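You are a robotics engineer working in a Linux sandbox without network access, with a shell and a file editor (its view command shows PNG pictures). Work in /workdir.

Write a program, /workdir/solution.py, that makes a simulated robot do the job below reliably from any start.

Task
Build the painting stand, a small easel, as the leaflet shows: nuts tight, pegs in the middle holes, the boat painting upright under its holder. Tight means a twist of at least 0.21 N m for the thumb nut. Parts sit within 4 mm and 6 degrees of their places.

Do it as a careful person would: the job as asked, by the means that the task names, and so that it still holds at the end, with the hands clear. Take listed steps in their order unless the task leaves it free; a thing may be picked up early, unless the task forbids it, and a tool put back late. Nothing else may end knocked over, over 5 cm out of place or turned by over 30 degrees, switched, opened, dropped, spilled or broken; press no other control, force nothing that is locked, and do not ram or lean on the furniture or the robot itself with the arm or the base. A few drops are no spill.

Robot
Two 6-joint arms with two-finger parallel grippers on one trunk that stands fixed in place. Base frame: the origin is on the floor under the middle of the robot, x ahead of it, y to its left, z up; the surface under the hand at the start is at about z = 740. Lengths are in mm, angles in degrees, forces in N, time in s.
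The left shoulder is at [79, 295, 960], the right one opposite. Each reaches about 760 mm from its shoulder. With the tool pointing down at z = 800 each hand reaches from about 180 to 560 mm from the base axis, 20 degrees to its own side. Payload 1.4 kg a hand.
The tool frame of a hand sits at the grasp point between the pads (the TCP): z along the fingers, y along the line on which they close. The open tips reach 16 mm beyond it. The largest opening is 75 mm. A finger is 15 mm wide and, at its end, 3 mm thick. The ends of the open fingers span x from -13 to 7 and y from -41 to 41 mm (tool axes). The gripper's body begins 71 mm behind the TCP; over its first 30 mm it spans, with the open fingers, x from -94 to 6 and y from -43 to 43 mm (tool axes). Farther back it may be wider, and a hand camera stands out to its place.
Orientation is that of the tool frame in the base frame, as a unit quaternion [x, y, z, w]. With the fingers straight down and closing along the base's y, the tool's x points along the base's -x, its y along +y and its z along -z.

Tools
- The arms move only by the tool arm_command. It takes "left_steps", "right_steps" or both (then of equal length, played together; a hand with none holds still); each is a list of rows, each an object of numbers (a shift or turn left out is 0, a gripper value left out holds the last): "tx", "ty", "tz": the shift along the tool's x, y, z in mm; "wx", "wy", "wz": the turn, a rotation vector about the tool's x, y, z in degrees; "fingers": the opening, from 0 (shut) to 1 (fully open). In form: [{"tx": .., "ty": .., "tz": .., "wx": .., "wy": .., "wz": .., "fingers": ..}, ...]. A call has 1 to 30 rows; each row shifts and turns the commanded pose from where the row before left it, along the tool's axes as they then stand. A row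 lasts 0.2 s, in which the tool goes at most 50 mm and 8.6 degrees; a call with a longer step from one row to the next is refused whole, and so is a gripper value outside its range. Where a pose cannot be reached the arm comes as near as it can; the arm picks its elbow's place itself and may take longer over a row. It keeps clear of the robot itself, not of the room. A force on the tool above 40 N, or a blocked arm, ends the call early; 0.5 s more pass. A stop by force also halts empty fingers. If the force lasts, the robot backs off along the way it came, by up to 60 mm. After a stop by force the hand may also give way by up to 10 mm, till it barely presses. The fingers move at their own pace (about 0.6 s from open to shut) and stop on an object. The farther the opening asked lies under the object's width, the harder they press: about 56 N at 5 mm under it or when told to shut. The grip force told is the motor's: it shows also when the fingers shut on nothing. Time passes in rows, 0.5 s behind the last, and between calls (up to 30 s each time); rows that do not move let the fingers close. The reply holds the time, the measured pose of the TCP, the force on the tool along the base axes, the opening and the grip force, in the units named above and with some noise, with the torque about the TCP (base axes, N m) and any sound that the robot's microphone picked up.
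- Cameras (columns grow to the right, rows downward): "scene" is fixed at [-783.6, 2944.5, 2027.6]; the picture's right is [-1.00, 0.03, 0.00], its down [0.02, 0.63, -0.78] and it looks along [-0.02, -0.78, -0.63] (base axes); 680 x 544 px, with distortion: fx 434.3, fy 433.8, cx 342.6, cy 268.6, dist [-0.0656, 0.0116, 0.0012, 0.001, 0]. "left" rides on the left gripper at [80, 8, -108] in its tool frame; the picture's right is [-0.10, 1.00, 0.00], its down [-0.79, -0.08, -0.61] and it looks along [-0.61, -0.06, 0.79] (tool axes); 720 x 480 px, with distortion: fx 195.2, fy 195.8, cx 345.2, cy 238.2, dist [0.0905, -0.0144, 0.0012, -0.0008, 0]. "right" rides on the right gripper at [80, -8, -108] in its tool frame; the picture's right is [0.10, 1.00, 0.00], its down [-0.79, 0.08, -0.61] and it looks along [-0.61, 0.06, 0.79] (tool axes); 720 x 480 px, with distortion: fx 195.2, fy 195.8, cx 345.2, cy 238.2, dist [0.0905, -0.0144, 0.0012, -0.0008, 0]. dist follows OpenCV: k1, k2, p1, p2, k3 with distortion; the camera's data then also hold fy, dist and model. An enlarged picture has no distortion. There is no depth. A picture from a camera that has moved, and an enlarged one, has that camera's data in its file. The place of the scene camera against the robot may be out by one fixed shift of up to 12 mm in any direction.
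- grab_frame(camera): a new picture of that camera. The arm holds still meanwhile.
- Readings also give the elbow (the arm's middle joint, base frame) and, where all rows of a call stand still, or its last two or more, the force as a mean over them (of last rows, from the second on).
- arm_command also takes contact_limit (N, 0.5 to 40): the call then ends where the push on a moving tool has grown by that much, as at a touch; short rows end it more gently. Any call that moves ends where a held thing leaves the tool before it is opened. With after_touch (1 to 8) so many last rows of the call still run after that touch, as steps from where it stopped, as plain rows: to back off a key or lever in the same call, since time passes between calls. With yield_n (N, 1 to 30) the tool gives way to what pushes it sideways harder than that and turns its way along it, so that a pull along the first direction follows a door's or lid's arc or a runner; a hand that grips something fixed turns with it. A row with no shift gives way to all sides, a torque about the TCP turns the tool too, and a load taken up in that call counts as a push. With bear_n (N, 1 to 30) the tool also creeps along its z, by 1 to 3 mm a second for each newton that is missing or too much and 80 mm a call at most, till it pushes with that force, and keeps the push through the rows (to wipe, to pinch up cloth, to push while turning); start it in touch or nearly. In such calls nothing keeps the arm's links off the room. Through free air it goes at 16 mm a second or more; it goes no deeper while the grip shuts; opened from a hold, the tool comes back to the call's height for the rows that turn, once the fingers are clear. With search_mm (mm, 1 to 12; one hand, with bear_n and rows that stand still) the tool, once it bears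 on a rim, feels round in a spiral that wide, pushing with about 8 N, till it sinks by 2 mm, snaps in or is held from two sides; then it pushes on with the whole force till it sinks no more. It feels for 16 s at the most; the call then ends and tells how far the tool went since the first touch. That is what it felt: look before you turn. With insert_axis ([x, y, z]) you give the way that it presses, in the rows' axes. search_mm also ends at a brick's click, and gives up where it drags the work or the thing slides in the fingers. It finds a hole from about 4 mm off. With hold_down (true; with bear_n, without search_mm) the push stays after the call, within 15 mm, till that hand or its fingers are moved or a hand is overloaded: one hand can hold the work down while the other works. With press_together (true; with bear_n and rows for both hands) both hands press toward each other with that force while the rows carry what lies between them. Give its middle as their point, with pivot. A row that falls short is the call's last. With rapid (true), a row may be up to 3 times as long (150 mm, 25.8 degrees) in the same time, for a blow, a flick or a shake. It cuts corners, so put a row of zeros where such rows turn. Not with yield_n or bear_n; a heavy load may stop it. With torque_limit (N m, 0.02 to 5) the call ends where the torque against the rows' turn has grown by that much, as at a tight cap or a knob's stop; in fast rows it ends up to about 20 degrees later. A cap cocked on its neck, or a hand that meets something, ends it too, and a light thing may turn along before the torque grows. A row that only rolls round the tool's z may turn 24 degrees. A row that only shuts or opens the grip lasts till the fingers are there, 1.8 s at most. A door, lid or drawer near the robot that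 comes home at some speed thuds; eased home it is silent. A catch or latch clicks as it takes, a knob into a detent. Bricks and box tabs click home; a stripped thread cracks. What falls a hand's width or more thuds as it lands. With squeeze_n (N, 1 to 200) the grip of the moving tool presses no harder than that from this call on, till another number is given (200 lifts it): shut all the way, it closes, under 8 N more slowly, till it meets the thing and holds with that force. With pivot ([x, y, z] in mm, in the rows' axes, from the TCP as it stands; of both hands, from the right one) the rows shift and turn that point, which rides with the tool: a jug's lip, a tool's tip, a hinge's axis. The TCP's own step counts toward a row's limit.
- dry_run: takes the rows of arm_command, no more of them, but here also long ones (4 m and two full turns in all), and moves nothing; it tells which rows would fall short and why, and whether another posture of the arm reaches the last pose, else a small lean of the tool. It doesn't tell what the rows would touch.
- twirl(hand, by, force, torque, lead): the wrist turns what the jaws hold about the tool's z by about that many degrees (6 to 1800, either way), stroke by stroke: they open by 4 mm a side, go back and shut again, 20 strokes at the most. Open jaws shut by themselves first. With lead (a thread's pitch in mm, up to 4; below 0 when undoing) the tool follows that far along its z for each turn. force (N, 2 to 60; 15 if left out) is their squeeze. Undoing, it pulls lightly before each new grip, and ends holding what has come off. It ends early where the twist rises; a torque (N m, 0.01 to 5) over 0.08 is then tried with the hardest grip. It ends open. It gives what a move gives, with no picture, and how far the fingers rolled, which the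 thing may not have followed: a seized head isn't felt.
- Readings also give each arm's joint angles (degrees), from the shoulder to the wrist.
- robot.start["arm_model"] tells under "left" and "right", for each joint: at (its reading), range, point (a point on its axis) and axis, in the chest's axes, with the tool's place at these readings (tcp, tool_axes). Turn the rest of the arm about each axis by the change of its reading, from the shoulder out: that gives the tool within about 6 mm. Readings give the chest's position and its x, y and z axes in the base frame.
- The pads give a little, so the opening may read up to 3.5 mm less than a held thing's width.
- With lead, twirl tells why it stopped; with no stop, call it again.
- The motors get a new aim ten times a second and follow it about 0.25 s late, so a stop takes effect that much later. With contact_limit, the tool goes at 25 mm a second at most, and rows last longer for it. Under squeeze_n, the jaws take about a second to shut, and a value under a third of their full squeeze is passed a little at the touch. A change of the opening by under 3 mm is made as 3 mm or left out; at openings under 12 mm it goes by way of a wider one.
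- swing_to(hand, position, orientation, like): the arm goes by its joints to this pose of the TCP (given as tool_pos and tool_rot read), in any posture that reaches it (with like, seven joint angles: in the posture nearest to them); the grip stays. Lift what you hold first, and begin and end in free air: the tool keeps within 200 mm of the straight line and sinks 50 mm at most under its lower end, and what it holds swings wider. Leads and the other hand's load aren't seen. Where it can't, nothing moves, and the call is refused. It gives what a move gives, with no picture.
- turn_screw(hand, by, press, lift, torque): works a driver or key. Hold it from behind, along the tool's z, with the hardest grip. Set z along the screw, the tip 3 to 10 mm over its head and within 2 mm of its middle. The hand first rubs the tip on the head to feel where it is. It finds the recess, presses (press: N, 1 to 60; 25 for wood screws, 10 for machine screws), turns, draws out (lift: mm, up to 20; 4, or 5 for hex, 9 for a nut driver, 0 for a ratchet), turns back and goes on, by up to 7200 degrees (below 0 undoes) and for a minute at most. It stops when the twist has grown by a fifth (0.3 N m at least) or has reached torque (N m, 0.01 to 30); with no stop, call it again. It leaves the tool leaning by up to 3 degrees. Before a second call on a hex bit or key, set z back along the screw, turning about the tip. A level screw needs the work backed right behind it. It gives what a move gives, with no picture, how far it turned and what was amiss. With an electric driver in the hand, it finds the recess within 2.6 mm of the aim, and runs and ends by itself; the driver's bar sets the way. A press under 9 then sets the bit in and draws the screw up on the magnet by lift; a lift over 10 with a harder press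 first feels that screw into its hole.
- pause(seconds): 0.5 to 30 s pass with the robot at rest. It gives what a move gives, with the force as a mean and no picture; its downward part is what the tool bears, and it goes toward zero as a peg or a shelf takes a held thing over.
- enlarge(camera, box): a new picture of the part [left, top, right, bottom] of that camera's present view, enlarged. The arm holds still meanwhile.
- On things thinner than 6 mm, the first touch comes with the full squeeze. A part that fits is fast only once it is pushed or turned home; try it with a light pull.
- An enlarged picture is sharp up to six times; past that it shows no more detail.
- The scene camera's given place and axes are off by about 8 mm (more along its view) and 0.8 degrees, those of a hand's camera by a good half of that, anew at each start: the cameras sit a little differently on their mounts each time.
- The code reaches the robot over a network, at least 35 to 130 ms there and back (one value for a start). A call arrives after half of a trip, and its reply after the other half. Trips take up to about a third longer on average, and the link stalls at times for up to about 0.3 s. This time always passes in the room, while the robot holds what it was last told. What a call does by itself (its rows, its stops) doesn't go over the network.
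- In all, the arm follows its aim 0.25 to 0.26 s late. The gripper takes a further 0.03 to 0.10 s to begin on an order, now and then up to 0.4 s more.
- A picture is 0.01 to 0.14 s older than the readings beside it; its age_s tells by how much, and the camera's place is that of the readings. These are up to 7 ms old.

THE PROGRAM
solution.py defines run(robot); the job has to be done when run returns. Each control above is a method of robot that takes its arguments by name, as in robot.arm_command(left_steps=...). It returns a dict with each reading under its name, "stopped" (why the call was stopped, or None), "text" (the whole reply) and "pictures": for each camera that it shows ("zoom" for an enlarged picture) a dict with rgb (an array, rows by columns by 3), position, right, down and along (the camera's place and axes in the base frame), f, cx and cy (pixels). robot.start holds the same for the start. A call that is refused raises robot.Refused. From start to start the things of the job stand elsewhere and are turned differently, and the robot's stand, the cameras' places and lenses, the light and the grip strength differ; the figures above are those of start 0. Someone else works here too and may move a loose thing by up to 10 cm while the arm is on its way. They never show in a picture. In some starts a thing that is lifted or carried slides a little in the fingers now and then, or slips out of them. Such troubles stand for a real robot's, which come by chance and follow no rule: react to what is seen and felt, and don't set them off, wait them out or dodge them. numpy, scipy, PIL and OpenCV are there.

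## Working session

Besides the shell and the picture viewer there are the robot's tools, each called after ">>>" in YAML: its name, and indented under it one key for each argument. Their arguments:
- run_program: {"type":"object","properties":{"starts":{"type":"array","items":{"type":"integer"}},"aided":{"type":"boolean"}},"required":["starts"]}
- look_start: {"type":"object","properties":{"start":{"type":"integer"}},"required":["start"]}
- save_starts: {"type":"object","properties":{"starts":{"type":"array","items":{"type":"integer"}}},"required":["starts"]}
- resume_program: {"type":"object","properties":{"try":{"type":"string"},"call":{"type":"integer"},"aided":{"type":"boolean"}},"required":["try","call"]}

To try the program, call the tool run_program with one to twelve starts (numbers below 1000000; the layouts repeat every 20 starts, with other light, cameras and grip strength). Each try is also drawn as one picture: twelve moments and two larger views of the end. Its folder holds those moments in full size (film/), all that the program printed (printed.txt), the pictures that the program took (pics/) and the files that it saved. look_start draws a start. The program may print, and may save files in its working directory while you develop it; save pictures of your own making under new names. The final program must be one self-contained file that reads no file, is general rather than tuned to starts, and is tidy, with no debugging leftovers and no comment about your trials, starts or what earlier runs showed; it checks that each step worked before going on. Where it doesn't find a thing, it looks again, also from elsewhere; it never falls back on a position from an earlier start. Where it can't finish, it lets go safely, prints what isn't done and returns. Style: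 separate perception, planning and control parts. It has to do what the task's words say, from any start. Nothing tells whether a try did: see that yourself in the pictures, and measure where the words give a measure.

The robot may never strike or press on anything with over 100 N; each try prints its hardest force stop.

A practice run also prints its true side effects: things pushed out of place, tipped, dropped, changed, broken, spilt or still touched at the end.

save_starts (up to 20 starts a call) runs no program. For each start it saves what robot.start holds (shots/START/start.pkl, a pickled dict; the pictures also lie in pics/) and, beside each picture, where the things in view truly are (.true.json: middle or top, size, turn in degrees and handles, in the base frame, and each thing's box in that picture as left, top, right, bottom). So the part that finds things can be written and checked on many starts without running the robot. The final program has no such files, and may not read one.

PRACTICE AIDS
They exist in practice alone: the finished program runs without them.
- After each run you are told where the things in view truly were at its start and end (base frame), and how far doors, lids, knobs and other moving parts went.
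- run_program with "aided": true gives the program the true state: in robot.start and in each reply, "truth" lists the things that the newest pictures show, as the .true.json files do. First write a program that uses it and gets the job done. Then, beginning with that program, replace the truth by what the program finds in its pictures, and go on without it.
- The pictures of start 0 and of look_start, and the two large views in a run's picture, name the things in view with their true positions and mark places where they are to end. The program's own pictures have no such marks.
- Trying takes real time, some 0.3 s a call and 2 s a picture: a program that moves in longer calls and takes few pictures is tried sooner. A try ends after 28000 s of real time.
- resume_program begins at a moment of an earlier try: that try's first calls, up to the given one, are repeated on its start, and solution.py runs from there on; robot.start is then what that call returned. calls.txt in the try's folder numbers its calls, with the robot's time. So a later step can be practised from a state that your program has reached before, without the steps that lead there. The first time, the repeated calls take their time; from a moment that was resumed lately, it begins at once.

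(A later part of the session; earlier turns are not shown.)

View /workdir/v/a.png

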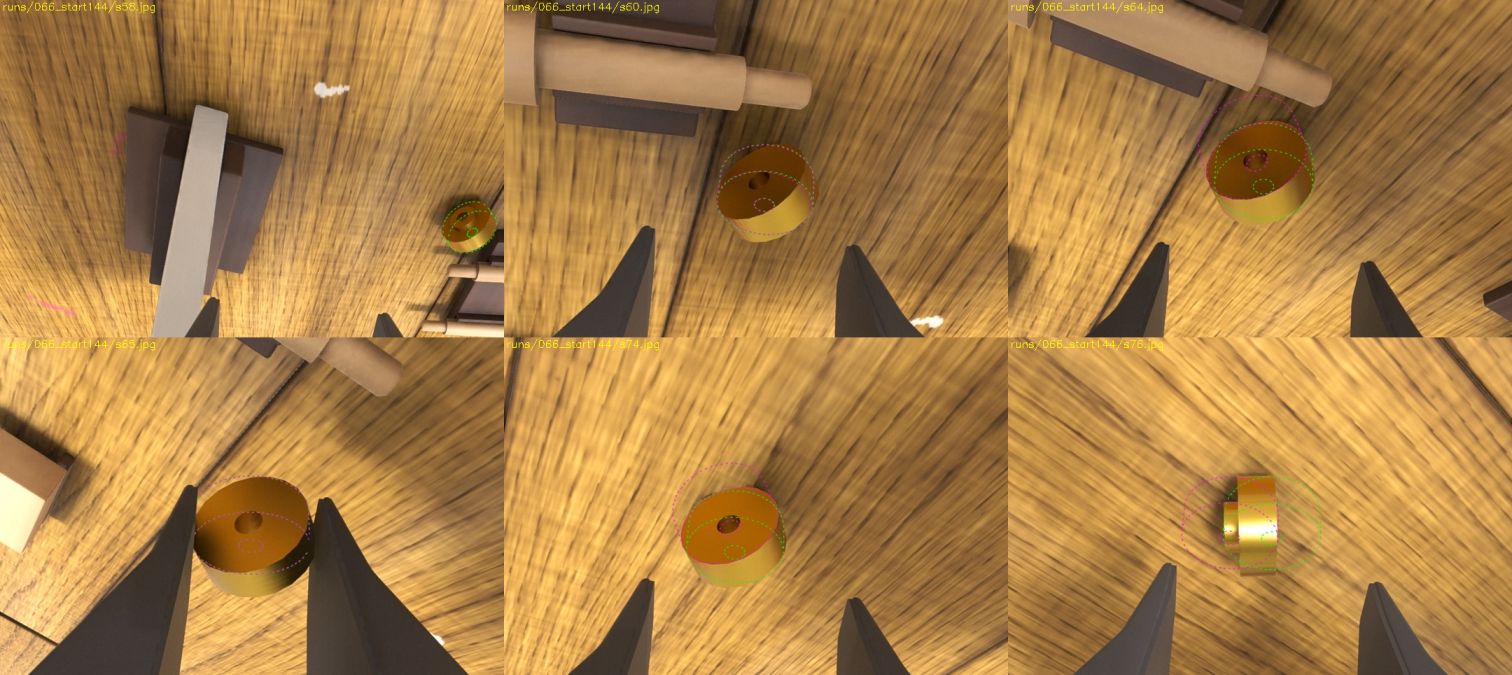

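```bash
cd /workdir && cat src/62_grasp.py src/64_steps.py
```

```text
# =============================================================================
# Planning: grasps, and the way of a part to its place
# =============================================================================

def pinches(axis, width, points, merit=0.0, depths=(3, 7, 10, 12.5), at=np.eye(4), step=10):
    """Rows (tool pose in the part's frame, width, merit): the jaws close along the axis and
    have one of the points this far beyond the TCP; the fingers may come from any side."""
    square = frame(np.roll(axis, 1), axis) @ turn(X, 90)
    return [(at @ shift(*point) @ square @ turn(Y, angle) @ flip @ shift(-PAD[0], 0, -depth), width,
             merit - 0.35 * abs(depth - 5) - 0.03 * k)
            for k, point in enumerate(points) for angle in np.arange(0, 360, step) for flip in ROUND[::6] for depth in depths]


def along(axis, places, through=(0, 0, 0)):
    return [np.add(through, place * axis) for place in places]


def grazes(shape, tool, width):
    """Whether the fingers touch more of a part than what they close on."""
    return (shape.distance(apply(tool, FINGER_BALLS[:, :3] + width / 2 * Y)) < FINGER_BALLS[:, 3] - 0.5).any()


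@functools.lru_cache(maxsize=None)
def grasps(kind):
    """All ways to hold a part: (tool poses in its frame, widths, merits)."""
    rows = {
        "base": lambda: pinches(Y, 40.4, along(X, (0, -25, 25), -16 * Z), depths=(4,), at=BEAM),
        "upright": lambda: [row for z in (110, 90, 130, 150, 172) for axis, width, merit in ((X, 24, 0), (Y, 18, -4))
                            for row in pinches(axis, width, [z * Z], merit - abs(z - 105) / 25)],
        "mast": lambda: pinches(X, 30, along(Z, (235, 260, 285, 200, 155))) + pinches(Y, 12, along(Z, (260, 155)), -4),
        "rail": lambda: pinches(Y, 24, along(X, (0, 45), 9.5 * Z), depths=(7, 10, 11.5, 13)) + pinches(Z, 14, along(X, (0, 45), 7 * Z), -4),
        "ledge": lambda: (pinches(Y, 5, along(X, (0, -45, 45, -80, 80), (0, -19.5, 26)), depths=(11, 12.5))
                          + pinches(Y, 44, along(X, (0, -45, 45), 14 * Z), 3)
                          + pinches(Y, 44, along(X, (-70, 0, 70), 10.5 * Z), -4, depths=(12.5,))
                          + [row for y, z, width in ((15, 14, 12), (-19.5, 18.5, 21))
                             for row in pinches(Z, width, along(X, (-50, 50), (0, y, z)), -6, depths=(7,), step=15)]),
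        "painting": lambda: pinches(Y, 16, [(x, 0, z) for z in (166, 145, 120, 90) for x in (-50, 50)] + [(0, 0, 166)], depths=(5,)),
        "holder": lambda: pinches(X, 56, along(Y, (-8, -17, 2), 15 * Z), step=5) + pinches(Y, 52, [15 * Z], step=5),
        "peg": lambda: ([row for row in pinches(X, 20, along(Z, (2, 4)), depths=(7, 10, 12))    # short of the ribs of its rest
                         if apply(row[0], FINGER_ENDS)[:, 2].max() < 10.5]
                        + [row for row in pinches(X, 12.2, along(Z, (24, 32)), -2) if not grazes(PEG, shift(z=-3) @ row[0], 12.2)]),
        "nut": lambda: [row for yaw in (0, 10, 20) for z, merit, depths in ((9.5, 0, (10, 12.5)), (11.3, -2.5, (12.5,)), (7, -2.5, (12.5,)))
                        for row in pinches(X, 28, [z * Z], merit, depths, turn(Z, yaw), step=47 / 6)],
    }[kind.name]()
    rows = [(same @ tool, width, merit) for same in kind.alike[:6] for tool, width, merit in rows]
    return tuple(np.array(column, float) for column in zip(*rows))


def spread(width):
    """How far the jaws open to pass round a thing of this width."""
    return np.minimum(width + 15, WIDEST)


def comfort(tools, hand):
    """A merit for how far the joints stay from their limits."""
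    return 1.5 * np.log(np.clip(leeway(hand.solve(tools)), 1, 22) / 5)


class Goal:
    """Poses at which a part may be let go, the shift from there to where its way in begins,
    by how much it is turned on its way in, and what speaks against either hand."""

    def __init__(self, poses, entry=40 * Z, merits=0.0, twist=0, handicaps=()):
        self.poses, self.entry, self.twist = np.reshape(poses, (-1, 4, 4)), np.asarray(entry, float), twist
        self.merits, self.handicaps = np.broadcast_to(merits, len(self.poses)), dict(handicaps)

    def merit(self, space, tools, widths):
        """For each grasp: how well it suits the best of the poses, and which that is."""
        ends = (self.poses[:, None] @ tools).reshape(-1, 4, 4)
        shares = np.linspace(0, 1, int(np.linalg.norm(self.entry) / 45) + 2)
        widths = np.tile(widths, len(self.poses))
        room = space.allows(np.array([ends, backed(ends, 20), backed(ends, 45)]), np.minimum(widths + 9, WIDEST))
        turned = [(self.poses[:, None] @ turn(Z, angle) @ tools).reshape(-1, 4, 4) for angle in range(0, self.twist + 1, 30)]
        way = np.array(turned[1:] + [shift(*self.entry * share) @ turned[-1] for share in shares[1:]])
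        alive = room > 0
        room[alive] = np.minimum(room[alive], space.allows(way[:, alive], widths[alive]))
        merit = np.where(room > 1, np.minimum(room, 8) * 0.5 + comfort(np.array([ends, *way]), space.hand).min(0), -np.inf)
        merit = merit.reshape(len(self.poses), -1) + self.merits[:, None] - self.handicaps.get(space.hand, 0)
        return merit.max(0), merit.argmax(0)


class Move:
    """One hand takes a thing and brings it to a pose, its goal or a stop on the way. In the thing's
    frame, pick is the tool as it comes to it, opened this far, and tool as it holds it.
    A stop may be in the air; then is the move of the other hand that takes it over there."""

    def __init__(self, merit=-np.inf, thing=None, hand=None, pick=None, tool=None, width=0, opening=0, pose=None, last=False):
        self.merit, self.thing, self.hand, self.pose, self.last = merit, thing, hand, pose, last
        self.pick, self.tool, self.width, self.opening, self.then = pick, tool, width, opening, None


def best_of(moves):
    return max(moves, key=lambda move: move.merit, default=Move())


class Router:
    """Plans how a thing that lies on the table gets to a goal. Given a cost for that, it may be taken
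    askew; so may the painting in its slot, which the closing jaws then turn, rest and all."""

    def __init__(self, scene, hands, thing, more=(), skew_cost=0):
        self.scene, self.thing, self.hands = scene, thing, hands
        self.others = [*scene.bodies(but=(thing,)), *more]
        self.spaces = {hand: Space(hand, self.others, later=True) for hand in hands}
        self.tools, self.widths, self.merits = grasps(thing.kind)
        for width, way in thing.missed:
            self.merits = self.merits - 5 * ((self.widths == width) & ((thing.pose @ self.tools)[:, :3, 2] @ way > 0.95))
        self.every = np.ones(len(self.tools), bool)
        self.first = {}
        skew_cost = 1 / 40 if thing.height and thing.raised else skew_cost
        skews = np.array([0, -8, 8, -15, 15, -21, 21, -25, 25, -28, 28] if skew_cost else [0])
        for hand in hands:
            merit = np.array([self.takes(hand, thing.pose, self.every, skew) - skew_cost * skew ** 2 for skew in skews])
            self.first[hand] = merit.max(0) + self.merits, skews[merit.argmax(0)]

    def askew(self, among, skew):
        """These grasps turned about the upright through their pads, and how far the jaws must open."""
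        tools = self.tools[among]
        return about(shift(*apply(tools, PAD).T), turn(Z, skew)) @ tools, spread(self.widths[among] + max(2 * abs(skew), self.thing.berth))

    def takes(self, hand, pose, among, skew=0):
        """How well each grasp among some takes the thing from this pose, or sets it down there."""
        merit = np.full(len(self.tools), -np.inf)
        among = among & ((pose @ self.tools)[:, 2, 2] < 0.2)
        if among.any():
            tools, openings = self.askew(among, skew)
            tools = pose @ tools
            space = Space(hand, self.others + [(self.thing.shape, pose)], later=True)
            room = space.allows(np.array([tools, backed(tools, 20), backed(tools, 45), raised(tools, 45)]), openings)
            alive = room > 1
            room[alive] = np.minimum(room[alive], self.spaces[hand].allows(tools[None, alive], self.widths[among][alive] - 3) - 1)
            merit[among] = np.where(room > 1, np.minimum(room, 5) - 2 + comfort(tools, hand) - tools[:, 2, 2] * 2, -np.inf)
        return merit

    def ends(self, hand, goal, among):
        merit, which = np.full(len(self.tools), -np.inf), np.zeros(len(self.tools), int)
        for first in range(0, among.sum(), 1000):
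            part = np.flatnonzero(among)[first:first + 1000]
            merit[part], which[part] = goal.merit(self.spaces[hand], self.tools[part], self.widths[part])
        return merit, which

    def ease(self):
        """The merit of the best way to take the thing at all."""
        return max(merit.max() for merit, _ in self.first.values())

    def usable(self, hand):
        return np.isfinite(self.first[hand][0])

    def move(self, hand, merit, poses, last):
        """The best move, given each grasp's merit and pose at the far end."""
        first, skews = self.first[hand]
        k = (merit + first).argmax()
        (pick,), (opening,) = self.askew([k], skews[k])
        return Move(merit[k] + first[k], self.thing, hand, pick, self.tools[k], self.widths[k], opening,
                    np.broadcast_to(poses, self.tools.shape)[k], last)

    def direct(self, goal):
        ends = {hand: self.ends(hand, goal, self.usable(hand)) for hand in self.hands}
        return best_of(self.move(hand, merit, goal.poses[which], True) for hand, (merit, which) in ends.items())

    def stop(self, pose):
        return best_of(self.move(hand, self.takes(hand, pose, self.usable(hand)), pose, False) for hand in self.hands)

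    def by_way_of(self, goal, stops):
        """The best move to one of the (pose, merit) stops from which the goal can be reached."""
        best = Move()
        if np.isfinite(self.ease()):
            last = {hand: self.ends(hand, goal, self.every)[0] + self.merits for hand in self.hands}
            for pose, worth in stops:
                onward = max((self.takes(hand, pose, np.isfinite(last[hand])) + last[hand]).max() for hand in self.hands)
                if onward + worth > best.merit:
                    move = self.stop(pose)
                    move.merit = min(move.merit, onward) + worth + 0.1 * min(max(move.merit, onward), 20) - 2
                    best = best_of((best, move))
        return best

    def meeting_room(self, hand, grasp, others_grasp, poses):
        """The least clearance of a hand that comes up to the thing while the other one holds it at each of these poses."""
        way, opening = np.array([backed(poses @ self.tools[grasp], mm) for mm in (0, 12, 25, 45)]), spread(self.widths[grasp])
        centres, radii = balls(hand.frames(hand.solve(way)), opening)
        other = balls(hand.other.frames(hand.other.solve(poses @ self.tools[others_grasp])), self.widths[others_grasp])
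        gaps = np.minimum(self.thing.shape.distance(apply(inv(poses), centres), 60), apart(centres, 0, *other) - 2)
        shut = apart(*balls(hand.frames(hand.solve(way[0])), self.widths[grasp]), *other) - 3
        return np.min([(gaps - 1.3 * radii).min((0, 2)), shut.min(1), self.spaces[hand].allows(way, opening) - MARGIN / 2], axis=0)

    def meeting(self, giver, grasp_merits, rng, count=30000):
        """The best of many random ways for both hands to hold the thing over a free spot: (merit, giver's grasp, taker's grasp, pose)."""
        gives, takes = (rng.choice(len(merit), count, p=softmax(merit / 4)) for merit in grasp_merits)
        x, y, z, yaw, pitch, roll = rng.uniform((260, -300, 850, -20, 0, -120), (600, 300, 1100, 120, 110, 120), (count, 6)).T
        poses = tool_pose((x, y, z), -giver.side * yaw, pitch, roll) @ inv(self.tools)[gives]
        merit = grasp_merits[0][gives] + grasp_merits[1][takes] - (z - TABLE) / 100
        for hand, tools in ((giver, poses @ self.tools[gives]), (giver.other, poses @ self.tools[takes])):
            merit += np.where((leeway(hand.solve(tools)) > 8) & (tools[:, 2, 2] < 0.4), comfort(tools, hand), -np.inf)
        best = np.argsort(-merit)[:500]
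        best = best[np.argsort(-np.where(elbow_room(self.scene, self.thing, poses[best], 30) > 10, merit[best], -np.inf))[:150]]
        gives, takes, poses = gives[best], takes[best], poses[best]
        room = np.min([self.meeting_room(giver, gives, takes, poses), self.meeting_room(giver.other, takes, gives, poses),
                       elbow_room(self.scene, self.thing, poses, 30) - 10], axis=0)
        merit = np.where(room > 1, merit[best] + 2 * np.minimum(room, 5), -np.inf)
        return max(zip(merit, gives, takes, poses), key=lambda each: each[0])

    def by_air(self, giver, rng):
        """The best move that holds the thing out for the other hand, which takes it
        from any side and lays it down on its own half of the table, the right way up."""
        taker, (first, _) = giver.other, self.first[giver]
        stops = [pose for pose, _ in stops_for(self.scene, self.thing) if taker.side * pose[1, 3] > 0][:12]
        if self.thing.height or not stops or not self.usable(giver).any():
            return Move()
        last, which = self.ends(taker, Goal(stops), self.every)
        if not np.isfinite(last).any():
            return Move()
        merit, give, take, pose = max((self.meeting(giver, (first, last + self.merits), rng) for _ in range(12)), key=lambda each: each[0])
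        move = self.move(giver, np.where(np.arange(len(first)) == give, merit - first[give], -np.inf), pose, False)
        move.then = Move(merit, self.thing, taker, self.tools[take], self.tools[take], self.widths[take], spread(self.widths[take]), stops[which[take]])
        return move


def next_move(scene, hands, things, goal, rng):
    """The best move toward a goal with any of these things; its merit is -inf if there is none."""
    routers = [Router(scene, hands, thing) for thing in things]
    move = best_of(router.direct(goal) for router in routers)
    if move.merit > 0:
        return move
    for spacing in (110, 45):
        hop = best_of(router.by_way_of(goal, stops_for(scene, router.thing, spacing=spacing)) for router in routers)
        if np.isfinite(max(hop.merit, move.merit)):
            return hop if hop.merit > move.merit + 5 else move
    return best_of(router.by_air(hand, rng) for router in routers for hand in hands)


def move_aside(scene, hands, thing, site):
    """The best move that takes a thing off a building site, turning it as little as can be."""
    router = Router(scene, hands, thing)
    stops = [(pose, worth - np.dot(gap(thing.pose, pose), (0.005, 0.02 * (thing.kind.name != "nut"))))
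             for pose, worth in stops_for(scene, thing, taken=[(BASE, site)])]
    moves = ((router.stop(pose), worth) for pose, worth in sorted(stops, key=lambda stop: -stop[1]))
    moves = itertools.islice(((move, worth) for move, worth in moves if np.isfinite(move.merit)), 8)
    return max(moves, key=lambda each: each[0].merit + 2 * each[1], default=(Move(), 0))[0]


def rake(router, hand, way):
    """The best move that sets the shut fingers down close behind a flat thing, to push it this way."""
    thing = router.thing
    pitch, roll, far = (a.ravel() for a in np.meshgrid(np.arange(0, 56, 5), (-90, 0, 90), np.arange(20, 38, 2)))
    tips = np.r_[thing.middle[:2], TABLE + 5.5] - np.outer(far, unit(way))
    tools = shift(*tips.T) @ tool_pose((0, 0, 0), heading(-way), pitch, roll) @ shift(z=-16)
    space = Space(hand, router.others + [(thing.shape, thing.pose)], later=True)
    room = space.allows(np.array([tools, backed(tools, 20), backed(tools, 45)]), 0)
    merit = np.where((room > 1) & (np.ptp(thing.corners[:, 2]) < 20), np.minimum(room, 5) - pitch / 10 - far / 10, -np.inf)
    tool = inv(thing.pose) @ tools[merit.argmax()]
    return Move(merit.max(), thing, hand, tool, tool)


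def drags(scene, hands, thing):
    """The best way to move a thing along the table toward where it is easier to take: (move, shift), or None.
    It is pinched askew, which may turn it or not; where not even that can be done, it is raked."""
    router, best, most = Router(scene, hands, thing, skew_cost=1 / 150), None, -np.inf
    for hand, way in itertools.product(hands, 60 * turn(Z, np.arange(0, 360, 15))[:, :3, 0]):
        move = router.move(hand, np.zeros(len(router.tools)), thing.pose, False) if np.isfinite(router.ease()) else rake(router, hand, way)
        tools = shift(*np.outer(way, (0.5, 1))) @ thing.pose @ move.pick
        clear = np.minimum(*(elbow_room(scene, thing, tools @ inv(grasp)) for grasp in (move.pick, move.tool)))
        merit = 3 * move.merit + min(clear[-1], 60) / 2 - np.linalg.norm(np.abs((thing.middle + way)[:2]) - (390, 270))
        if merit > most and clear.min() > 3:
            if router.spaces[hand].allows(np.array([*tools, backed(tools[-1], 45)])[:, None], move.opening)[0] > 1:
                best, most = (move, way), merit
    return best


def poke(scene, hands, face):
    """The best way to set the shut fingertips on the origin of a pose, to push along its z: (hand, tool), or None."""
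    way = face[:3, 2]
    yaw, pitch, roll = (a.ravel() for a in np.meshgrid(np.arange(-45, 46, 15), np.arange(30, 81, 10), np.arange(-90, 91, 30)))
    tools = tool_pose((0, 0, 0), heading(way) + yaw, pitch, roll)
    ends = apply(tools, FINGER_ENDS)
    tips = np.einsum("ij,ijk->ik", softmax(ends @ way, axis=1), ends)
    tools = shift(*(face[:3, 3] - tips).T) @ tools
    merits = []
    for hand in hands:
        room = Space(hand, scene.bodies(), later=True).allows(np.array([shift(*-way * mm) @ tools for mm in (7, 20, 40)]), 0)
        merits.append(np.where(room > 2, np.minimum(room, 6) + comfort(tools, hand) + 8 * tools[:, :3, 2] @ way, -np.inf))
    side, k = np.unravel_index(np.argmax(merits), np.shape(merits))
    return (hands[side], tools[k]) if np.isfinite(merits[side][k]) else None


def strokes(space, nut):
    """Tool poses that turn a nut at this pose as far clockwise as the arm allows in one grip."""
    angles, best = np.arange(360, -361, -7.5), []
    for tilt in (10, 16, 22, 28, 34):
        tools = nut @ turn(Z, angles) @ shift(z=6.5) @ turn(Y, -tilt) @ DOWN @ shift(-1, 0, -15)
        fine = (space.allows(tools[None], 40) > 1.5) & (leeway(space.hand.solve(tools)) > 5)
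        runs = [list(run) for good, run in itertools.groupby(range(len(angles)), fine.__getitem__) if good]
        longest = max(runs, key=len, default=[])
        spare = max(len(longest) - 21, 0)
        longest = longest[spare // 2:][:21]
        if len(longest) > len(best) + 1:
            best = tools[longest]
    return best


# =============================================================================
# Planning: where each part belongs, in the easel's own axes
# =============================================================================

class Seat:
    """A part's place on the easel. It goes in against the way, pushed with up to force. The points in
    tips lead; they meet the easel when the part is still as far out as depths tells. A loose part is only
    laid on, coming from the front. A part that is screwed on gets its first twist as it comes, and stays
    out by what the thread has yet to draw. Once let go, a part may sag."""

    def __init__(self, kind, pose, way, tips, depths, force, loose=False, leans=(0,), twist=0, thread=0.0, sag=np.eye(4)):
        self.kind, self.pose, self.way = KINDS[kind], BEAM @ pose, BEAM[:3, :3] @ way
        self.tips, self.depths, self.force = apply(self.pose, np.reshape(tips, (-1, 3))), depths, force
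        self.loose, self.leans, self.twist, self.thread, self.sag = loose, leans, twist, thread, sag
        self.slack = 6.5 if loose or twist else 9.5   # mm that it may seem to be aside when it is in
        self.entry = self.way * (depths[0] + 12) - 12 * loose * BEAM[:3, 1]

    def goal(self, easel, handicaps):
        poses = [easel @ self.pose @ turn(X, lean) @ same for lean in self.leans for same in self.kind.alike]
        merits = np.repeat(-0.1 * np.abs(self.leans), len(self.kind.alike))
        return Goal(poses, easel[:3, :3] @ self.entry, merits, self.twist, handicaps)

    def out(self, mm):
        return shift(*self.way * mm)


UPRIGHT_TOP = 190 - SOCKET_DEPTH
HOLE = 75 - SOCKET_DEPTH
ENDS = [(-SPAN, 0, 0), (SPAN, 0, 0)]
DROOP = about(BEAM @ shift(0, -9.5, HOLE), turn(X, 3))      # the pegs have play in their holes
SIDES = {"left": -SPAN, "right": SPAN}
SEATS = {
    **{f"{side} upright": Seat("upright", shift(x, -0.5, -SOCKET_DEPTH), Z, (0, 0, 0), [SOCKET_DEPTH], 6) for side, x in SIDES.items()},
    "rail": Seat("rail", shift(0, -0.5, UPRIGHT_TOP), Z, ENDS, [21], 5),
    **{f"{side} nut": Seat("nut", shift(x, -0.5, UPRIGHT_TOP + 14), Z, (0, 0, 0), [7], 4, twist=60, thread=5.7) for side, x in SIDES.items()},
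    "mast": Seat("mast", shift(0, -0.5, -SOCKET_DEPTH), Z, (0, 0, 0), [UPRIGHT_TOP + 14 + SOCKET_DEPTH, SOCKET_DEPTH], 6),
    **{f"{side} peg": Seat("peg", shift(x, -67.5, HOLE) @ LYING, -Y, 75 * Z, [17], 4, sag=DROOP) for side, x in SIDES.items()},
    "ledge": Seat("ledge", shift(0, -32.5, HOLE - 1.9), Z, ENDS, [12], 3, loose=True, leans=(0, 4, 8), sag=DROOP),
    "painting": Seat("painting", shift(0, -20.5, HOLE + 18.1), Z, [(-65, 0, 0), (65, 0, 0)], [9], 3, loose=True),
    "holder": Seat("holder", shift(0, -11.5, HOLE + 191.1), Z, (0, 11, 7), [37], 4)}
```

```bash
cd /workdir && cat src/66_spots.py src/90_job.py
```

```text
# =============================================================================
# Planning: free spots on the table
# =============================================================================

STAYING = ("leaflet", "painting", "painting rest", "peg", "peg rest")     # not to be moved out of the way
CLEAR = 12.0                                      # mm that the base needs all round


def elbow_room(scene, thing, poses, reach=120.0, taken=()):
    """How far a thing at each of these poses stays from the others, from the (shape, pose)
    places that are taken, and inside the table's rim."""
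    points = apply(poses, thing.shape.points)
    room = np.minimum(scene.inland(points) + 20, reach)
    flat = np.concatenate([points, points * (1, 1, 0) + (0, 0, TABLE + 10)], 1)
    for shape, pose in [*scene.bodies(but=(thing,)), *taken]:
        room = np.minimum(room, shape.distance(apply(inv(pose), flat), reach).min(1))
    return room


def stops_for(scene, thing, rest=None, taken=(), spacing=110):
    """(pose, merit) for laying a thing down on its way: the best spots that are this far apart, in all turns."""
    x, y = (a.ravel() for a in np.meshgrid(np.arange(250, 541, 36), np.arange(-460, 461, 40)))
    rest, stops = thing.kind.rests[thing.kind.raised] if rest is None else rest, []
    for yaw in range(0, thing.kind.period(rest), 30):
        poses = shift(x, y, TABLE) @ turn(Z, yaw) @ rest
        room = elbow_room(scene, thing, poses, 70, taken)
        merit = np.where(room > 22, room / 25 - np.abs(x - 400) / 150 - np.abs(np.abs(y) - 230) / 300, -np.inf)
        for _ in range(900 // spacing):
            k = merit.argmax()
            if np.isfinite(merit[k]):
                stops.append((poses[k], merit[k]))
                merit[np.hypot(x - x[k], y - y[k]) < spacing] = -np.inf
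    return sorted(stops, key=lambda stop: -stop[1])


def beside(sites, thing):
    """How far a thing lies from the ground that the base covers at each of these sites."""
    points = apply(inv(sites), apply(thing.pose, thing.shape.points))[..., :2]
    return np.linalg.norm(np.maximum(np.abs(points) - BASE.size[:2] / 2, 0), axis=-1).min(-1)


def in_the_way(scene, hands, thing, site):
    """Whether a thing lies where the base is to stand, or so near that it would then be hard to take."""
    room = beside(site, thing)
    if CLEAR <= room < 60 and thing.kind.name not in STAYING:
        return Router(scene, hands, thing, [(BASE, site)]).ease() < 0 < Router(scene, hands, thing).ease()
    return room < CLEAR


def ease(scene, hands, sites, seat, tilt):
    """The leeway of the joints at a seat, for its part picked with the tool tilted so far at most.
    A hand on the far side from the part counts for less."""
    tools = grasps(seat.kind)[0]
    tools = shift(*seat.entry) @ seat.pose @ tools[tools[:, 2, 2] < -math.cos(math.radians(tilt))]
    y = sum(thing.middle[1] for thing in scene.named(seat.kind.name))
    return np.max([np.minimum(leeway(hand.solve(sites[:, None] @ tools)).max(1), 12) - 5 * (hand.side * y < -100) for hand in hands], axis=0)


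def site_merit(scene, hands, sites):
    """How well the base would stand at each site: facing the robot, its top within reach, with room around it."""
    merit = sum(ease(scene, hands, sites, SEATS[name], tilt) for name, tilt in (("rail", 31), ("holder", 41)))
    merit -= np.abs(wrap(np.degrees(np.arctan2(sites[:, 1, 0], sites[:, 0, 0])) + 90)) / 8
    merit -= np.abs(sites[:, 0, 3] - 355) / 25 + np.abs(sites[:, 1, 3]) / 60
    for thing in scene.things:
        room = beside(sites, thing)
        if thing.kind.name in STAYING:
            merit -= np.where(room < CLEAR, 100, np.maximum(70 - room, 0) / 15)
        elif thing.kind.name != "base":
            merit -= np.where(room < CLEAR, 3, np.maximum(40 - room, 0) / 20)
    return merit


def building_sites(scene, hands):
    """Sites for the base and their merits, the best first."""
    x, y, yaw = (a.ravel() for a in np.meshgrid(np.arange(325, 396, 14), np.arange(-180, 181, 15), np.arange(-104, -75, 7)))
    sites = shift(x, y, TABLE) @ turn(Z, yaw)
    merit = np.concatenate([site_merit(scene, hands, part) for part in np.array_split(sites, 25)])
    order = np.argsort(-merit)
    return sites[order], merit[order]


# =============================================================================
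# The job
# =============================================================================

def persist(builder, step, remedy, attempts):
    """Do a step, with a remedy after each trouble. Returns whether it got done."""
    for attempt in range(attempts):
        try:
            if attempt or builder.scene.lost:
                remedy()
            step()
            return True
        except (Trouble, builder.robot.Refused) as trouble:
            print("Trouble:", trouble)
    return False


def run(robot):
    builder = Builder(robot)
    steps = [("finding the parts", builder.survey), ("base", builder.set_up), ("laying the parts ready", builder.gather),
             *((name, functools.partial(builder.fit, seat)) for name, seat in SEATS.items())]
    steps[-2:-2] = [(f"{side} peg pressed home", functools.partial(builder.press_home, SEATS[f"{side} peg"])) for side in SIDES]
    while steps and persist(builder, steps[0][1], builder.recover, 10):
        steps.pop(0)
    if not persist(builder, builder.stand_back, lambda: None, 3):
        print("The hands could not be brought clear.")
    print("Not done: " + ", ".join(name for name, _ in steps) if steps else "The stand is built.")
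```

```bash
cd /workdir && cat src/46_find.py; grep -n "rests" src/*.py | cut -c1-170
```

```text
# =============================================================================
# Perception: finding parts anywhere on the table
# =============================================================================

def materials(view, bodies):
    """How likely each pixel is to show each material, judged against the table's colour;
    "open" is where these (shape, pose) bodies do not hide the view."""
    tones = cv2.GaussianBlur(view.tones, (0, 0), 1.0)
    coarse = tones[2::4, 2::4]
    pixels = np.dstack(np.meshgrid(np.arange(coarse.shape[1]), np.arange(coarse.shape[0]))) * 4 + 2
    hidden = np.isfinite(trace(bodies, view.pose[:3, 3], view.rays(pixels))[0]).reshape(coarse.shape[:2])
    yellow = coarse[..., 1] + coarse[..., 2] / 2
    table = np.median(coarse[yellow > np.percentile(yellow, 92) - 0.4], axis=0)
    odds = {}
    for name in ("wood", "dark", "brass", "table", "paper", "sea"):
        miss = (tones - table - np.subtract(TONES[name], TONES["table"]).astype(np.float32)) / SPREAD_OF_TONES
        odds[name] = (1 + (miss * miss).sum(2) / 4) ** -4
    total = sum(odds.values())
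    shown = ~ndimage.binary_dilation(hidden, iterations=2)
    odds["timber"] = odds["wood"] + odds["dark"]
    return {"open": cv2.resize(shown.astype(np.float32), tuple(view.size)), **{name: odds[name] / total for name in odds}}


def spaced(points, count):
    """So many of the points, spread along their longest side."""
    order = np.argsort(points[:, np.ptp(points, axis=0).argmax()], kind="stable")
    return points[order[np.linspace(0, len(points) - 1, count).astype(int)]]


def signature(shape, rest):
    """Groups of probes (material, height, points, inside) that tell a resting part from above."""
    corners = apply(rest, shape.corners)[:, :2]
    middle, half = (corners.max(0) + corners.min(0)) / 2, np.ptp(corners, axis=0) / 2
    grid = middle + np.dstack(np.meshgrid(*(np.arange(-(h // 2) - 6, h // 2 + 7) * 2 for h in half), indexing="ij"))
    eye = np.r_[middle, 1e5]
    share, solid, _ = shape.cast(apply(inv(rest), eye), (np.c_[grid.reshape(-1, 2), np.zeros(grid.size // 2)] - eye) @ rest[:3, :3])
    hit = np.isfinite(share).reshape(grid.shape[:2])
    height = np.where(hit, 1e5 * (1 - share.reshape(hit.shape)), 0)
    tone = np.array([body.tone for body in shape.solids], object)[solid].reshape(hit.shape)
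    pale = "timber" if (tone[hit] == "dark").any() else "brass" if (tone[hit] == "brass").any() else "wood"
    apart, nearest = ndimage.distance_transform_edt(~hit, 2, return_indices=True)
    level = np.round(height[tuple(nearest)] / 5) * 5
    inner = hit & (tone != "steel") & (ndimage.maximum_filter(height, 3) - ndimage.minimum_filter(height, 3) < 6)
    zone = np.trunc((grid - middle) / (half - np.minimum(12, half / 2.5))).clip(-1, 1)
    zone = np.where(half > 20, zone, zone * ~hit[..., None])
    groups = {}
    for cell in zip(*np.nonzero(inner | (np.abs(apart - 7) < 1.5))):
        material = "dark" if hit[cell] and tone[cell] == "dark" else pale
        if hit[cell] or np.abs(zone[cell]).sum() < 2 or half.min() > 20:
            groups.setdefault((material, level[cell], bool(hit[cell]), *zone[cell]), []).append(grid[cell])
    return [(material, z, spaced(np.array(points), 2 + min(len(points) // 30, 4)), inside)
            for (material, z, inside, *_), points in groups.items() if len(points) > 3]


def agreement(probes, shares):
    """One score from how well each group of probes is borne out; the worst groups count most."""
    lacks = [[1 / (0.1 + share) for probe, share in zip(probes, shares) if probe[3] == inside] for inside in (True, False)]
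    return math.prod(len(lack) / sum(lack) - 0.1 for lack in lacks)


class Chart:
    """What some views show of each material at any height, laid out over the table."""

    PITCH = 3.0

    def __init__(self, views, low=(90, -660), high=(930, 720), unseen=0.3):
        self.views, self.low, self.unseen = views, np.array(low, float), unseen
        for view in views:
            view.refresh()
        self.grid = np.dstack(np.meshgrid(*(np.arange(a, b, self.PITCH) for a, b in zip(low, high)), indexing="ij"))
        self.levels, self.layers = {}, {}

    def level(self, view, z):
        """The pixels in which a view shows the cells at this height, and how well."""
        if (view, z) not in self.levels:
            points = np.dstack([self.grid, np.full(self.grid.shape[:2], TABLE + z)])
            pixels = view.project(points).astype(np.float32)
            rays = view.pose[:3, 3] - points
            weight = 400 ** 2 * np.maximum(rays[..., 2], 60) / np.linalg.norm(rays, axis=2) ** 3
            self.levels[view, z] = pixels, cv2.remap(view.materials["open"], pixels, None, cv2.INTER_LINEAR) * weight
        return self.levels[view, z]

    def layer(self, material, z, inside=True):
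        """How likely each cell is to hold this material at that height or, not inside, to be clear of it."""
        if (material, z, inside) not in self.layers:
            total, weights = self.unseen * 0.03, 0.03
            for view in self.views:
                pixels, weight = self.level(view, z)
                seen = cv2.remap(view.materials[material], pixels, None, cv2.INTER_LINEAR)
                if not inside:
                    below, known = self.level(view, 0)
                    seen = 1 - np.minimum(seen, cv2.remap(view.materials[material], below, None, cv2.INTER_LINEAR) + (known == 0))
                total, weights = total + seen * weight, weights + weight
            self.layers[material, z, inside] = (total / weights).astype(np.float32)
        return self.layers[material, z, inside]

    def score(self, probes, spot):
        """How well a signature is borne out at one pose on the table."""
        return agreement(probes, [
            ndimage.map_coordinates(self.layer(material, z, inside), ((points @ spot[:2, :2].T + spot[:2, 3] - self.low) / self.PITCH).T,
                                    order=1, mode="nearest").mean() for material, z, points, inside in probes])

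    def candidates(self, probes, period=360, count=25):
        """The best places for a signature, best first: (score, pose on the table)."""
        radius = max(np.linalg.norm(points, axis=1).max() for _, _, points, _ in probes)
        pad, (rows, cols) = int(radius / self.PITCH) + 2, self.grid.shape[:2]
        layers = [np.pad(self.layer(material, z, inside), pad, constant_values=0.3) for material, z, _, inside in probes]
        yaws = np.linspace(0, period, math.ceil(period / np.clip(600 / radius, 4, 15)), endpoint=False)
        scores = np.zeros((len(yaws), rows, cols), np.float32)
        for score, yaw in zip(scores, yaws):
            groups = [np.round(points @ turn(Z, yaw)[:2, :2].T / self.PITCH).astype(int) + pad for _, _, points, _ in probes]
            score[:] = agreement(probes, [sum(layer[i:i + rows, j:j + cols] for i, j in cells) / len(cells)
                                          for layer, cells in zip(layers, groups)])
        found = []
        for _ in range(count):
            k, i, j = np.unravel_index(scores.argmax(), scores.shape)
            found.append((float(scores[k, i, j]), shift(*self.grid[i, j], TABLE) @ turn(Z, yaws[k])))
            n = int(np.clip(radius / 3, 15, 33) / self.PITCH)
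            scores[np.abs(wrap(yaws - yaws[k], period)) < 45, max(i - n, 0):i + n + 1, max(j - n, 0):j + n + 1] = 0
        return found
src/20_kit.py:59:        self.rests = []
src/20_kit.py:62:            self.rests.append(shift(*height * Z - corners.min(0) - np.ptp(corners, axis=0) * (0.5, 0.5, 0)) @ turned)
src/50_scene.py:24:    return special.get(kind.name) or signature(kind.shape, kind.rests[rest])
src/50_scene.py:94:        spots = [(k, self.pose @ same @ inv(rest)) for k, rest in enumerate(self.kind.rests) for same in self.kind.alike]
src/50_scene.py:246:        """(score, thing) for the free places whose colours suit a kind in one of its rests, the best first."""
src/50_scene.py:247:        for score, spot in chart.candidates(signs(kind, rest), kind.period(kind.rests[rest])):
src/50_scene.py:248:            pose = spot @ kind.rests[rest]
src/50_scene.py:257:        things = [guess for rest in range(len(kind.rests) if fallen else 1)
src/50_scene.py:270:        """Take in a thing that was found. Parts and the rests on which they come count as things of their own."""
src/50_scene.py:334:        if thing.middle[2] > apply(spot @ thing.kind.rests[rest], thing.shape.middle)[2] + 6:
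src/66_spots.py:25:    rest, stops = thing.kind.rests[thing.kind.raised] if rest is None else rest, []
src/80_skills.py:200:        for above, rest in itertools.product((0, 5, 10, 18), thing.kind.rests[thing.kind.raised:]):
```

```bash
cd /workdir && cat src/50_scene.py
```

```text
# =============================================================================
# Perception: the things on the table and in the hands
# =============================================================================

def row_of(xs, y):
    return np.c_[xs, np.full(len(xs), y)]


PAINTING_SIGNS = [("dark", 30, row_of((-40, -15, 15, 40), -15), True), ("dark", 5, row_of((-40, 0, 40), -34), True),
                  ("dark", 5, row_of((-40, 0, 40), -47), False), ("paper", 160, row_of((-50, -20, 10), -8), True),
                  *(("sea", 42, row_of((46 * s, 52 * s, 58 * s), -8), True) for s in (-1, 1)),
                  *(("sea", 42, row_of((72 * s, 76 * s), -8), False) for s in (-1, 1))]
LEAFLET_SIGNS = [*(("paper", z, row_of(np.arange(160, 205, 11) * s, z * 0.36 - 96), True) for s in (-1, 1) for z in (12, 60)),
                 *(("paper", 0, row_of(np.arange(20, 205, 36) * s, -106), False) for s in (-1, 1)),
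                 *(("paper", 12, row_of((220 * s, 226 * s), -94), False) for s in (-1, 1))]
KIT = ["painting", "mast", "upright", "upright", "rail", "ledge", "peg rack", "holder", "nut", "nut"]


@functools.lru_cache(maxsize=None)
def signs(kind, rest):
    special = {"painting": PAINTING_SIGNS, "leaflet": LEAFLET_SIGNS}
    return special.get(kind.name) or signature(kind.shape, kind.rests[rest])


def on_table(pose, mm, degrees):
    """The covariance of a part that is known to rest on the table, though not quite where."""
    return doubt((mm, mm, 0.3), (0.15, 0.15, degrees), inv(pose) @ shift(*pose[:2, 3], TABLE))


def in_fingers(thing, mm, degrees):
    """The covariance of a held part that may have slid and turned between the pads."""
    return doubt((mm, 0.2, mm), (0.4, degrees, 0.4), inv(thing.place.pose) @ shift(*PAD))


def propped(thing):
    """The same part as it may lie with one end on top of something."""
    pose, tilt = shift(z=8) @ thing.pose, min(1400 / thing.shape.size.max(), 12)
    return Thing(thing.kind, pose, doubt((5, 5, 8), (tilt, tilt, 4), inv(pose) @ shift(*thing.middle + 8 * Z)))


def wider_doubt(thing):
    """The covariance of a part that does not show where it is due. Only a small one can lie askew on the table."""
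    if thing.place.carrier:
        return in_fingers(thing, 7, 5)
    if thing.aloft:
        return doubt(7, 3, shift(*thing.shape.middle))
    return on_table(thing.pose, 8, 3) + doubt(1.5, min((210 / thing.shape.size.max()) ** 2, 8), shift(*thing.shape.middle))


class Thing:
    def __init__(self, kind, pose, covariance):
        self.kind, self.shape, self.sightings = kind, kind.shape, 0
        self.unmoved = False                      # whether it was lost, and then found in the same place
        self.sought = 0                           # how often the whole table was searched for it in vain
        self.missed = []                          # (width, way of the fingers) of the grips on it that failed
        self.place = Place(pose, covariance)

    @property
    def pose(self):
        return self.place.carrier.tool() @ self.place.pose if self.place.carrier else self.place.pose

    @property
    def middle(self):
        return apply(self.pose, self.shape.middle)

    @property
    def corners(self):
        return apply(self.pose, self.shape.corners)

    @property
    def height(self):
        """How high it stands on the table, if it is one of the tall things."""
        return self.shape.size[2] if self.kind.name in ("base", "painting", "leaflet") else 0

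    @property
    def berth(self):
        """How much wider the fingers open round it; the painting topples at a touch."""
        return 26 if self.kind.name == "painting" else 0

    @property
    def raised(self):
        """Whether it is on a stand of its own, like the painting in the slot of its rest."""
        return self.kind.raised > 0 and self.corners[:, 2].min() > TABLE + 3

    @property
    def aloft(self):
        """Whether it is well off the table, as on the easel."""
        return self.corners[:, 2].min() > TABLE + 16

    def footing(self):
        """Which of its ways of resting it is in, and at what pose on the table."""
        spots = [(k, self.pose @ same @ inv(rest)) for k, rest in enumerate(self.kind.rests) for same in self.kind.alike]
        rest, spot = max(spots, key=lambda each: each[1][2, 2] - abs(each[1][2, 3] - TABLE) / 100)
        return rest, shift(*spot[:2, 3], TABLE) @ turn(Z, heading(spot[:3, 0]))


class Scene:
    def __init__(self, arms):
        self.estimator = Estimator(arms)
        self.things, self.lost, self.table_rim = [], [], None

    def named(self, name):
        return [thing for thing in self.things if thing.kind.name == name]

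    def bodies(self, but=()):
        return [(thing.shape, thing.pose) for thing in self.things if thing not in but]

    def obstacles(self, but=()):
        """The bodies, and the room in which a lost thing that is tall may now stand."""
        return self.bodies(but) + [(Shape([box((-170, 170), (-170, 170), (0, thing.height + 6))]), shift(*thing.middle[:2], TABLE))
                                   for thing in self.lost if thing.height]

    def add(self, thing):
        self.things.append(thing)
        self.estimator.track(thing.place)

    def remove(self, thing):
        self.things.remove(thing)
        self.estimator.forget(thing.place)

    def lose(self, thing):
        """A thing is not where it was believed to be; it has to be looked for."""
        self.put(thing, thing.pose, doubt(0, 0))
        self.remove(thing)
        self.lost.append(thing)

    def put(self, thing, pose, covariance, carrier=None):
        self.estimator.forget(thing.place)
        thing.place = Place(pose, covariance, carrier)
        self.estimator.track(thing.place)

    def loosen(self, thing, covariance):
        """It may have shifted by so much since it was last seen."""
        self.estimator.loosen(thing.place, covariance)

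    def see_fingers(self, shot):
        """Learn from a picture of its own fingers how a camera sits."""
        fit = fit_part(shot, gripper(shot.widths[shot.arm])[0], shot.tools[shot.arm], doubt(4, 0.8))
        if fit.found > 0.4:
            self.estimator.update(shot, {Place(np.eye(4), doubt(0, 0), shot.arm): fit})

    def fit(self, shot, thing, wider=0):
        shot.refresh()
        covariance = self.estimator.expected(shot, thing.place) + doubt(0.5, 0.3, shift(*thing.shape.middle)) + wider
        others = [(other.shape, other.place.pose_in(shot)) for other in self.things if other is not thing]
        return fit_part(shot, thing.shape, thing.place.pose_in(shot), covariance, shot.robot + others)

    def sight(self, shot, *things, least=0.4):
        """Correct the places of things by a picture; one that does not show where due is sought
        a little farther off. Returns whether the picture shows them all."""
        fits = {}
        for thing in things:
            fit = self.fit(shot, thing)
            enough = least - 0.1 * min(fit.count / 400, 1)
            if fit.count >= 40 and fit.found < enough:
                wider = wider_doubt(thing)
                refit = self.fit(shot, thing, wider)
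                if refit.count >= 40 and refit.found > max(enough + 0.05, fit.found + 0.15):
                    self.loosen(thing, wider)
                    fit = refit
            if fit.count >= 12 and fit.found >= enough:
                fits[thing.place] = fit
                thing.sightings += 1
        if fits:
            self.estimator.update(shot, fits)
        return len(fits) == len(things)

    def slid_far(self, shot, thing):
        """Seek a long part that is held all along its own length. Returns whether it clearly shows far from its place."""
        way, found = np.eye(3)[thing.shape.size.argmax()], {}
        if thing.shape.size.max() < 200:
            return False
        for mm in range(-96, 97, 12):
            fit = fit_part(shot, thing.shape, thing.place.pose_in(shot) @ shift(*way * mm), in_fingers(thing, 4, 2), shot.robot)
            found[mm] = fit.found * min(fit.count / 50, 1)
        best = max(found, key=found.get)
        print('  along', thing.kind.name, best, round(found[best], 2), (100 * np.array(list(found.values()))).astype(int))  #D
        if found[best] < 2 * max(found[-12], found[0], found[12], 0.14):
            return False
        self.put(thing, thing.place.pose @ shift(*way * best), in_fingers(thing, 5, 3), thing.place.carrier)
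        return True

    def upside_down(self, shot, nut):
        """Whether a nut clearly shows its boss on the other side than believed; if so, it is turned over."""
        poses = [nut.place.pose, nut.place.pose @ shift(z=18) @ DOWN]
        fits = [fit_part(shot, NUT, shot.tools[nut.place.carrier] @ pose, doubt(2.5, 2, shift(z=9)), shot.robot) for pose in poses]
        believed, turned = ((fit.found - 0.35) * fit.count for fit in fits)
        print('  boss', round(believed), round(turned))  #D
        if turned < max(believed, 10) + 8:
            return False
        self.put(nut, poses[1], doubt(2.5, 2, shift(z=9)), nut.place.carrier)
        return True

    def hunt(self, thing, shots, rng, starts=30):
        """Seek a part that has come to rest askew somewhere near its place, in several shots at once.
        Returns whether they show it."""
        middle, best, most = shift(*thing.shape.middle), None, 0.35
        for shot in shots:
            shot.refresh()
        for _ in range(starts):
            pose, covariance = thing.pose @ about(middle, from_step(rng.normal(0, (8, 9, 9, 10, 3, 3)))), doubt(6, (6, 3, 3), middle)
            founds = []
            for shot in rng.choice(shots, len(shots), replace=False).tolist() * 2:
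                fit = fit_part(shot, thing.shape, pose, covariance, shot.robot + self.bodies(but=(thing,)))
                founds.append(fit.found)
                if fit.found > 0.3:
                    pose, covariance = fit.pose, np.linalg.inv(np.linalg.inv(covariance) + 0.02 * fit.information) + doubt(1.5, 1, middle)
                elif max(founds) < 0.3:
                    break
            if len(founds) == 2 * len(shots) and np.mean(founds[len(shots):]) > most:
                best, most = pose, np.mean(founds[len(shots):])
        if best is not None:
            self.put(thing, best, doubt(2.5, 2, middle))
        return best is not None and sum(self.sight(shot, thing) for shot in shots) > 1

    def best_shots(self, shots, thing):
        """Those of the shots that show most of a thing, the largest picture of it first."""
        worth = {}
        for shot in shots:
            points = apply(thing.pose, thing.shape.skin)
            pixels = shot.project(points)
            shown = cv2.remap(shot.materials["open"], pixels[None].astype(np.float32), None, cv2.INTER_LINEAR).mean()
            if shown > 0.5:
                worth[shot] = shown ** 2 * shot.f[0] / np.linalg.norm(points.mean(0) - shot.pose[:3, 3])
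        return sorted(worth, key=worth.get, reverse=True)

    def crowds(self, thing):
        """Whether a thing would lie inside one that is known."""
        inner = apply(thing.pose, (thing.shape.skin + thing.shape.middle) / 2)
        return any((other.shape.distance(apply(inv(other.pose), inner), 5) < 1).mean() > 0.15
                   for other in self.things if other.kind.name != thing.kind.name + " rest")

    def may_lean(self, thing):
        """Whether a low thing lies so near to a known one that it may be propped on that."""
        points = apply(thing.pose, thing.shape.skin)
        return not thing.height and any(other.shape.distance(apply(inv(other.pose), points), 25).min() < 20 for other in self.things)

    def borne_out(self, shot, thing):
        """How well a shot shows a supposed thing; less so if others would hide most of it."""
        fit = self.fit(shot, thing)
        return fit.found * min(2 * fit.count / (len(Outline(shot, thing.shape, thing.pose, shot.robot).pixels) + 1), 1)

    def guesses(self, chart, kind, rest, mm):
        """(score, thing) for the free places whose colours suit a kind in one of its rests, the best first."""
        for score, spot in chart.candidates(signs(kind, rest), kind.period(kind.rests[rest])):
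            pose = spot @ kind.rests[rest]
            thing = Thing(kind, pose, on_table(pose, mm, 4))
            if score > 0.2 and not self.crowds(thing) and self.best_shots(chart.views, thing):
                yield score, thing

    def find(self, chart, kind, mm=3.0, fallen=False, least=0.45):
        """The likeliest thing of this kind in the chart that is not yet known, or None.
        One that has fallen may lie any way up, and partly on something else."""
        lengthy = kind.shape.size.max() > 150     # then its edges tell more than its colours
        things = [guess for rest in range(len(kind.rests) if fallen else 1)
                  for guess in itertools.islice(self.guesses(chart, kind, rest, mm), (4 + 2 * fallen) * (1 + lengthy))]
        best, most = None, least
        for score, flat in things:
            if score > (0.4 if lengthy else 0.55) * max(score for score, _ in things):
                shots = self.best_shots(chart.views, flat)[:2]
                for thing, handicap in [(flat, 0), (propped(flat), 0.13)][:1 + (fallen and self.may_lean(flat))]:
                    found = np.mean([self.borne_out(shot, thing) for shot in shots]) - handicap
                    if found > least - 0.1 and (2 * found + score) / 3 > most:
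                        best, most = thing, (2 * found + score) / 3
        return best

    def adopt(self, thing, shots):
        """Take in a thing that was found. Parts and the rests on which they come count as things of their own."""
        self.add(thing)
        shots = self.best_shots(shots, thing)
        for shot in shots:
            self.sight(shot, thing, least=0.5)
        if thing.kind.name == "peg rack":
            self.remove(thing)
            for name, pose in [("peg rest", thing.pose), *(("peg", thing.pose @ pose) for pose in RACKED)]:
                self.add(Thing(KINDS[name], pose, on_table(pose, 1.5, 2)))
        if thing.raised:
            kind, spot = KINDS[thing.kind.name + " rest"], thing.footing()[1]
            for stale in self.named(kind.name):
                self.remove(stale)
            stands = [Thing(kind, spot @ pose, on_table(spot @ pose, 1.5, 2)) for pose in thing.kind.stands]
            self.add(max(stands, key=lambda stand: sum(self.fit(shot, stand).found for shot in shots[:2])))

    def find_base(self, shots):
        """Find the base in the shot that shows it best, and learn the arms' errors from all shots of it."""
        kind = KINDS["base"]
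        charts = [Chart([shot], (160, -400), (760, 400)) for shot in shots]
        for chart in sorted(charts, key=lambda chart: -chart.candidates(signs(kind, 0), count=1)[0][0]):
            base, first = self.find(chart, kind, mm=8), chart.views[0]
            if base:
                self.add(base)
                self.loosen(base, on_table(base.pose, 25, 4))
                for shot in sorted(self.best_shots(shots, base), key=lambda shot: (shot is not first, shot.arm is not first.arm)):
                    self.sight(shot, base, least=0.5)
                return base
        return None

    def find_rest(self, shots):
        """Find the leaflet, the other parts and the rim of the table."""
        leaflet = self.find(Chart(shots, (90, -560), (930, 560)), KINDS["leaflet"])
        if leaflet:
            self.adopt(leaflet, shots)
        for name in KIT:
            thing = self.find(Chart(shots), KINDS[name])
            if thing:
                self.adopt(thing, shots)
            else:
                self.lost.append(Thing(KINDS[name], self.named("base")[0].pose, doubt(0, 0)))
        chart = Chart(shots)
        self.table_rim = ConvexHull(chart.grid[ndimage.binary_opening(chart.layer("table", 0) > 0.7, iterations=4)]).equations

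    def find_lost(self, thing, shots):
        """Find a lost thing, whichever way up it lies; by fainter signs once it has been sought in vain.
        Returns whether the shots show it."""
        found = self.find(Chart(shots), thing.kind, fallen=True, least=0.45 - 0.04 * min(thing.sought, 2))
        if found:
            last, thing.place, thing.sought = thing.middle, found.place, 0
            self.lost.remove(thing)
            self.adopt(thing, shots)
            thing.unmoved = np.linalg.norm(thing.middle - last) < 7
        return found is not None

    def inland(self, points):
        """How far inside the table's rim the outermost of these points lies."""
        return -(points[..., :2] @ self.table_rim[:, :2].T + self.table_rim[:, 2]).max((-1, -2))

    def lies_there(self, shot, thing):
        """Whether the colours in a shot leave no doubt that a thing lies where it is believed to."""
        if thing.kind.name == "painting" or (thing.kind.name == "nut" and self.fit(shot, thing).found > 0.6):
            return True                           # the painting's edge has no colours, and a nut may shine like the table
        (rest, spot), reach = thing.footing(), thing.shape.size.max() / 2 + 30
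        if thing.middle[2] > apply(spot @ thing.kind.rests[rest], thing.shape.middle)[2] + 6:
            return True                           # the colours round a propped part are not the table's
        shot.refresh()
        chart = Chart([shot], spot[:2, 3] - reach, spot[:2, 3] + reach, unseen=1.0)
        return chart.score(signs(thing.kind, rest), spot) > 0.3
```

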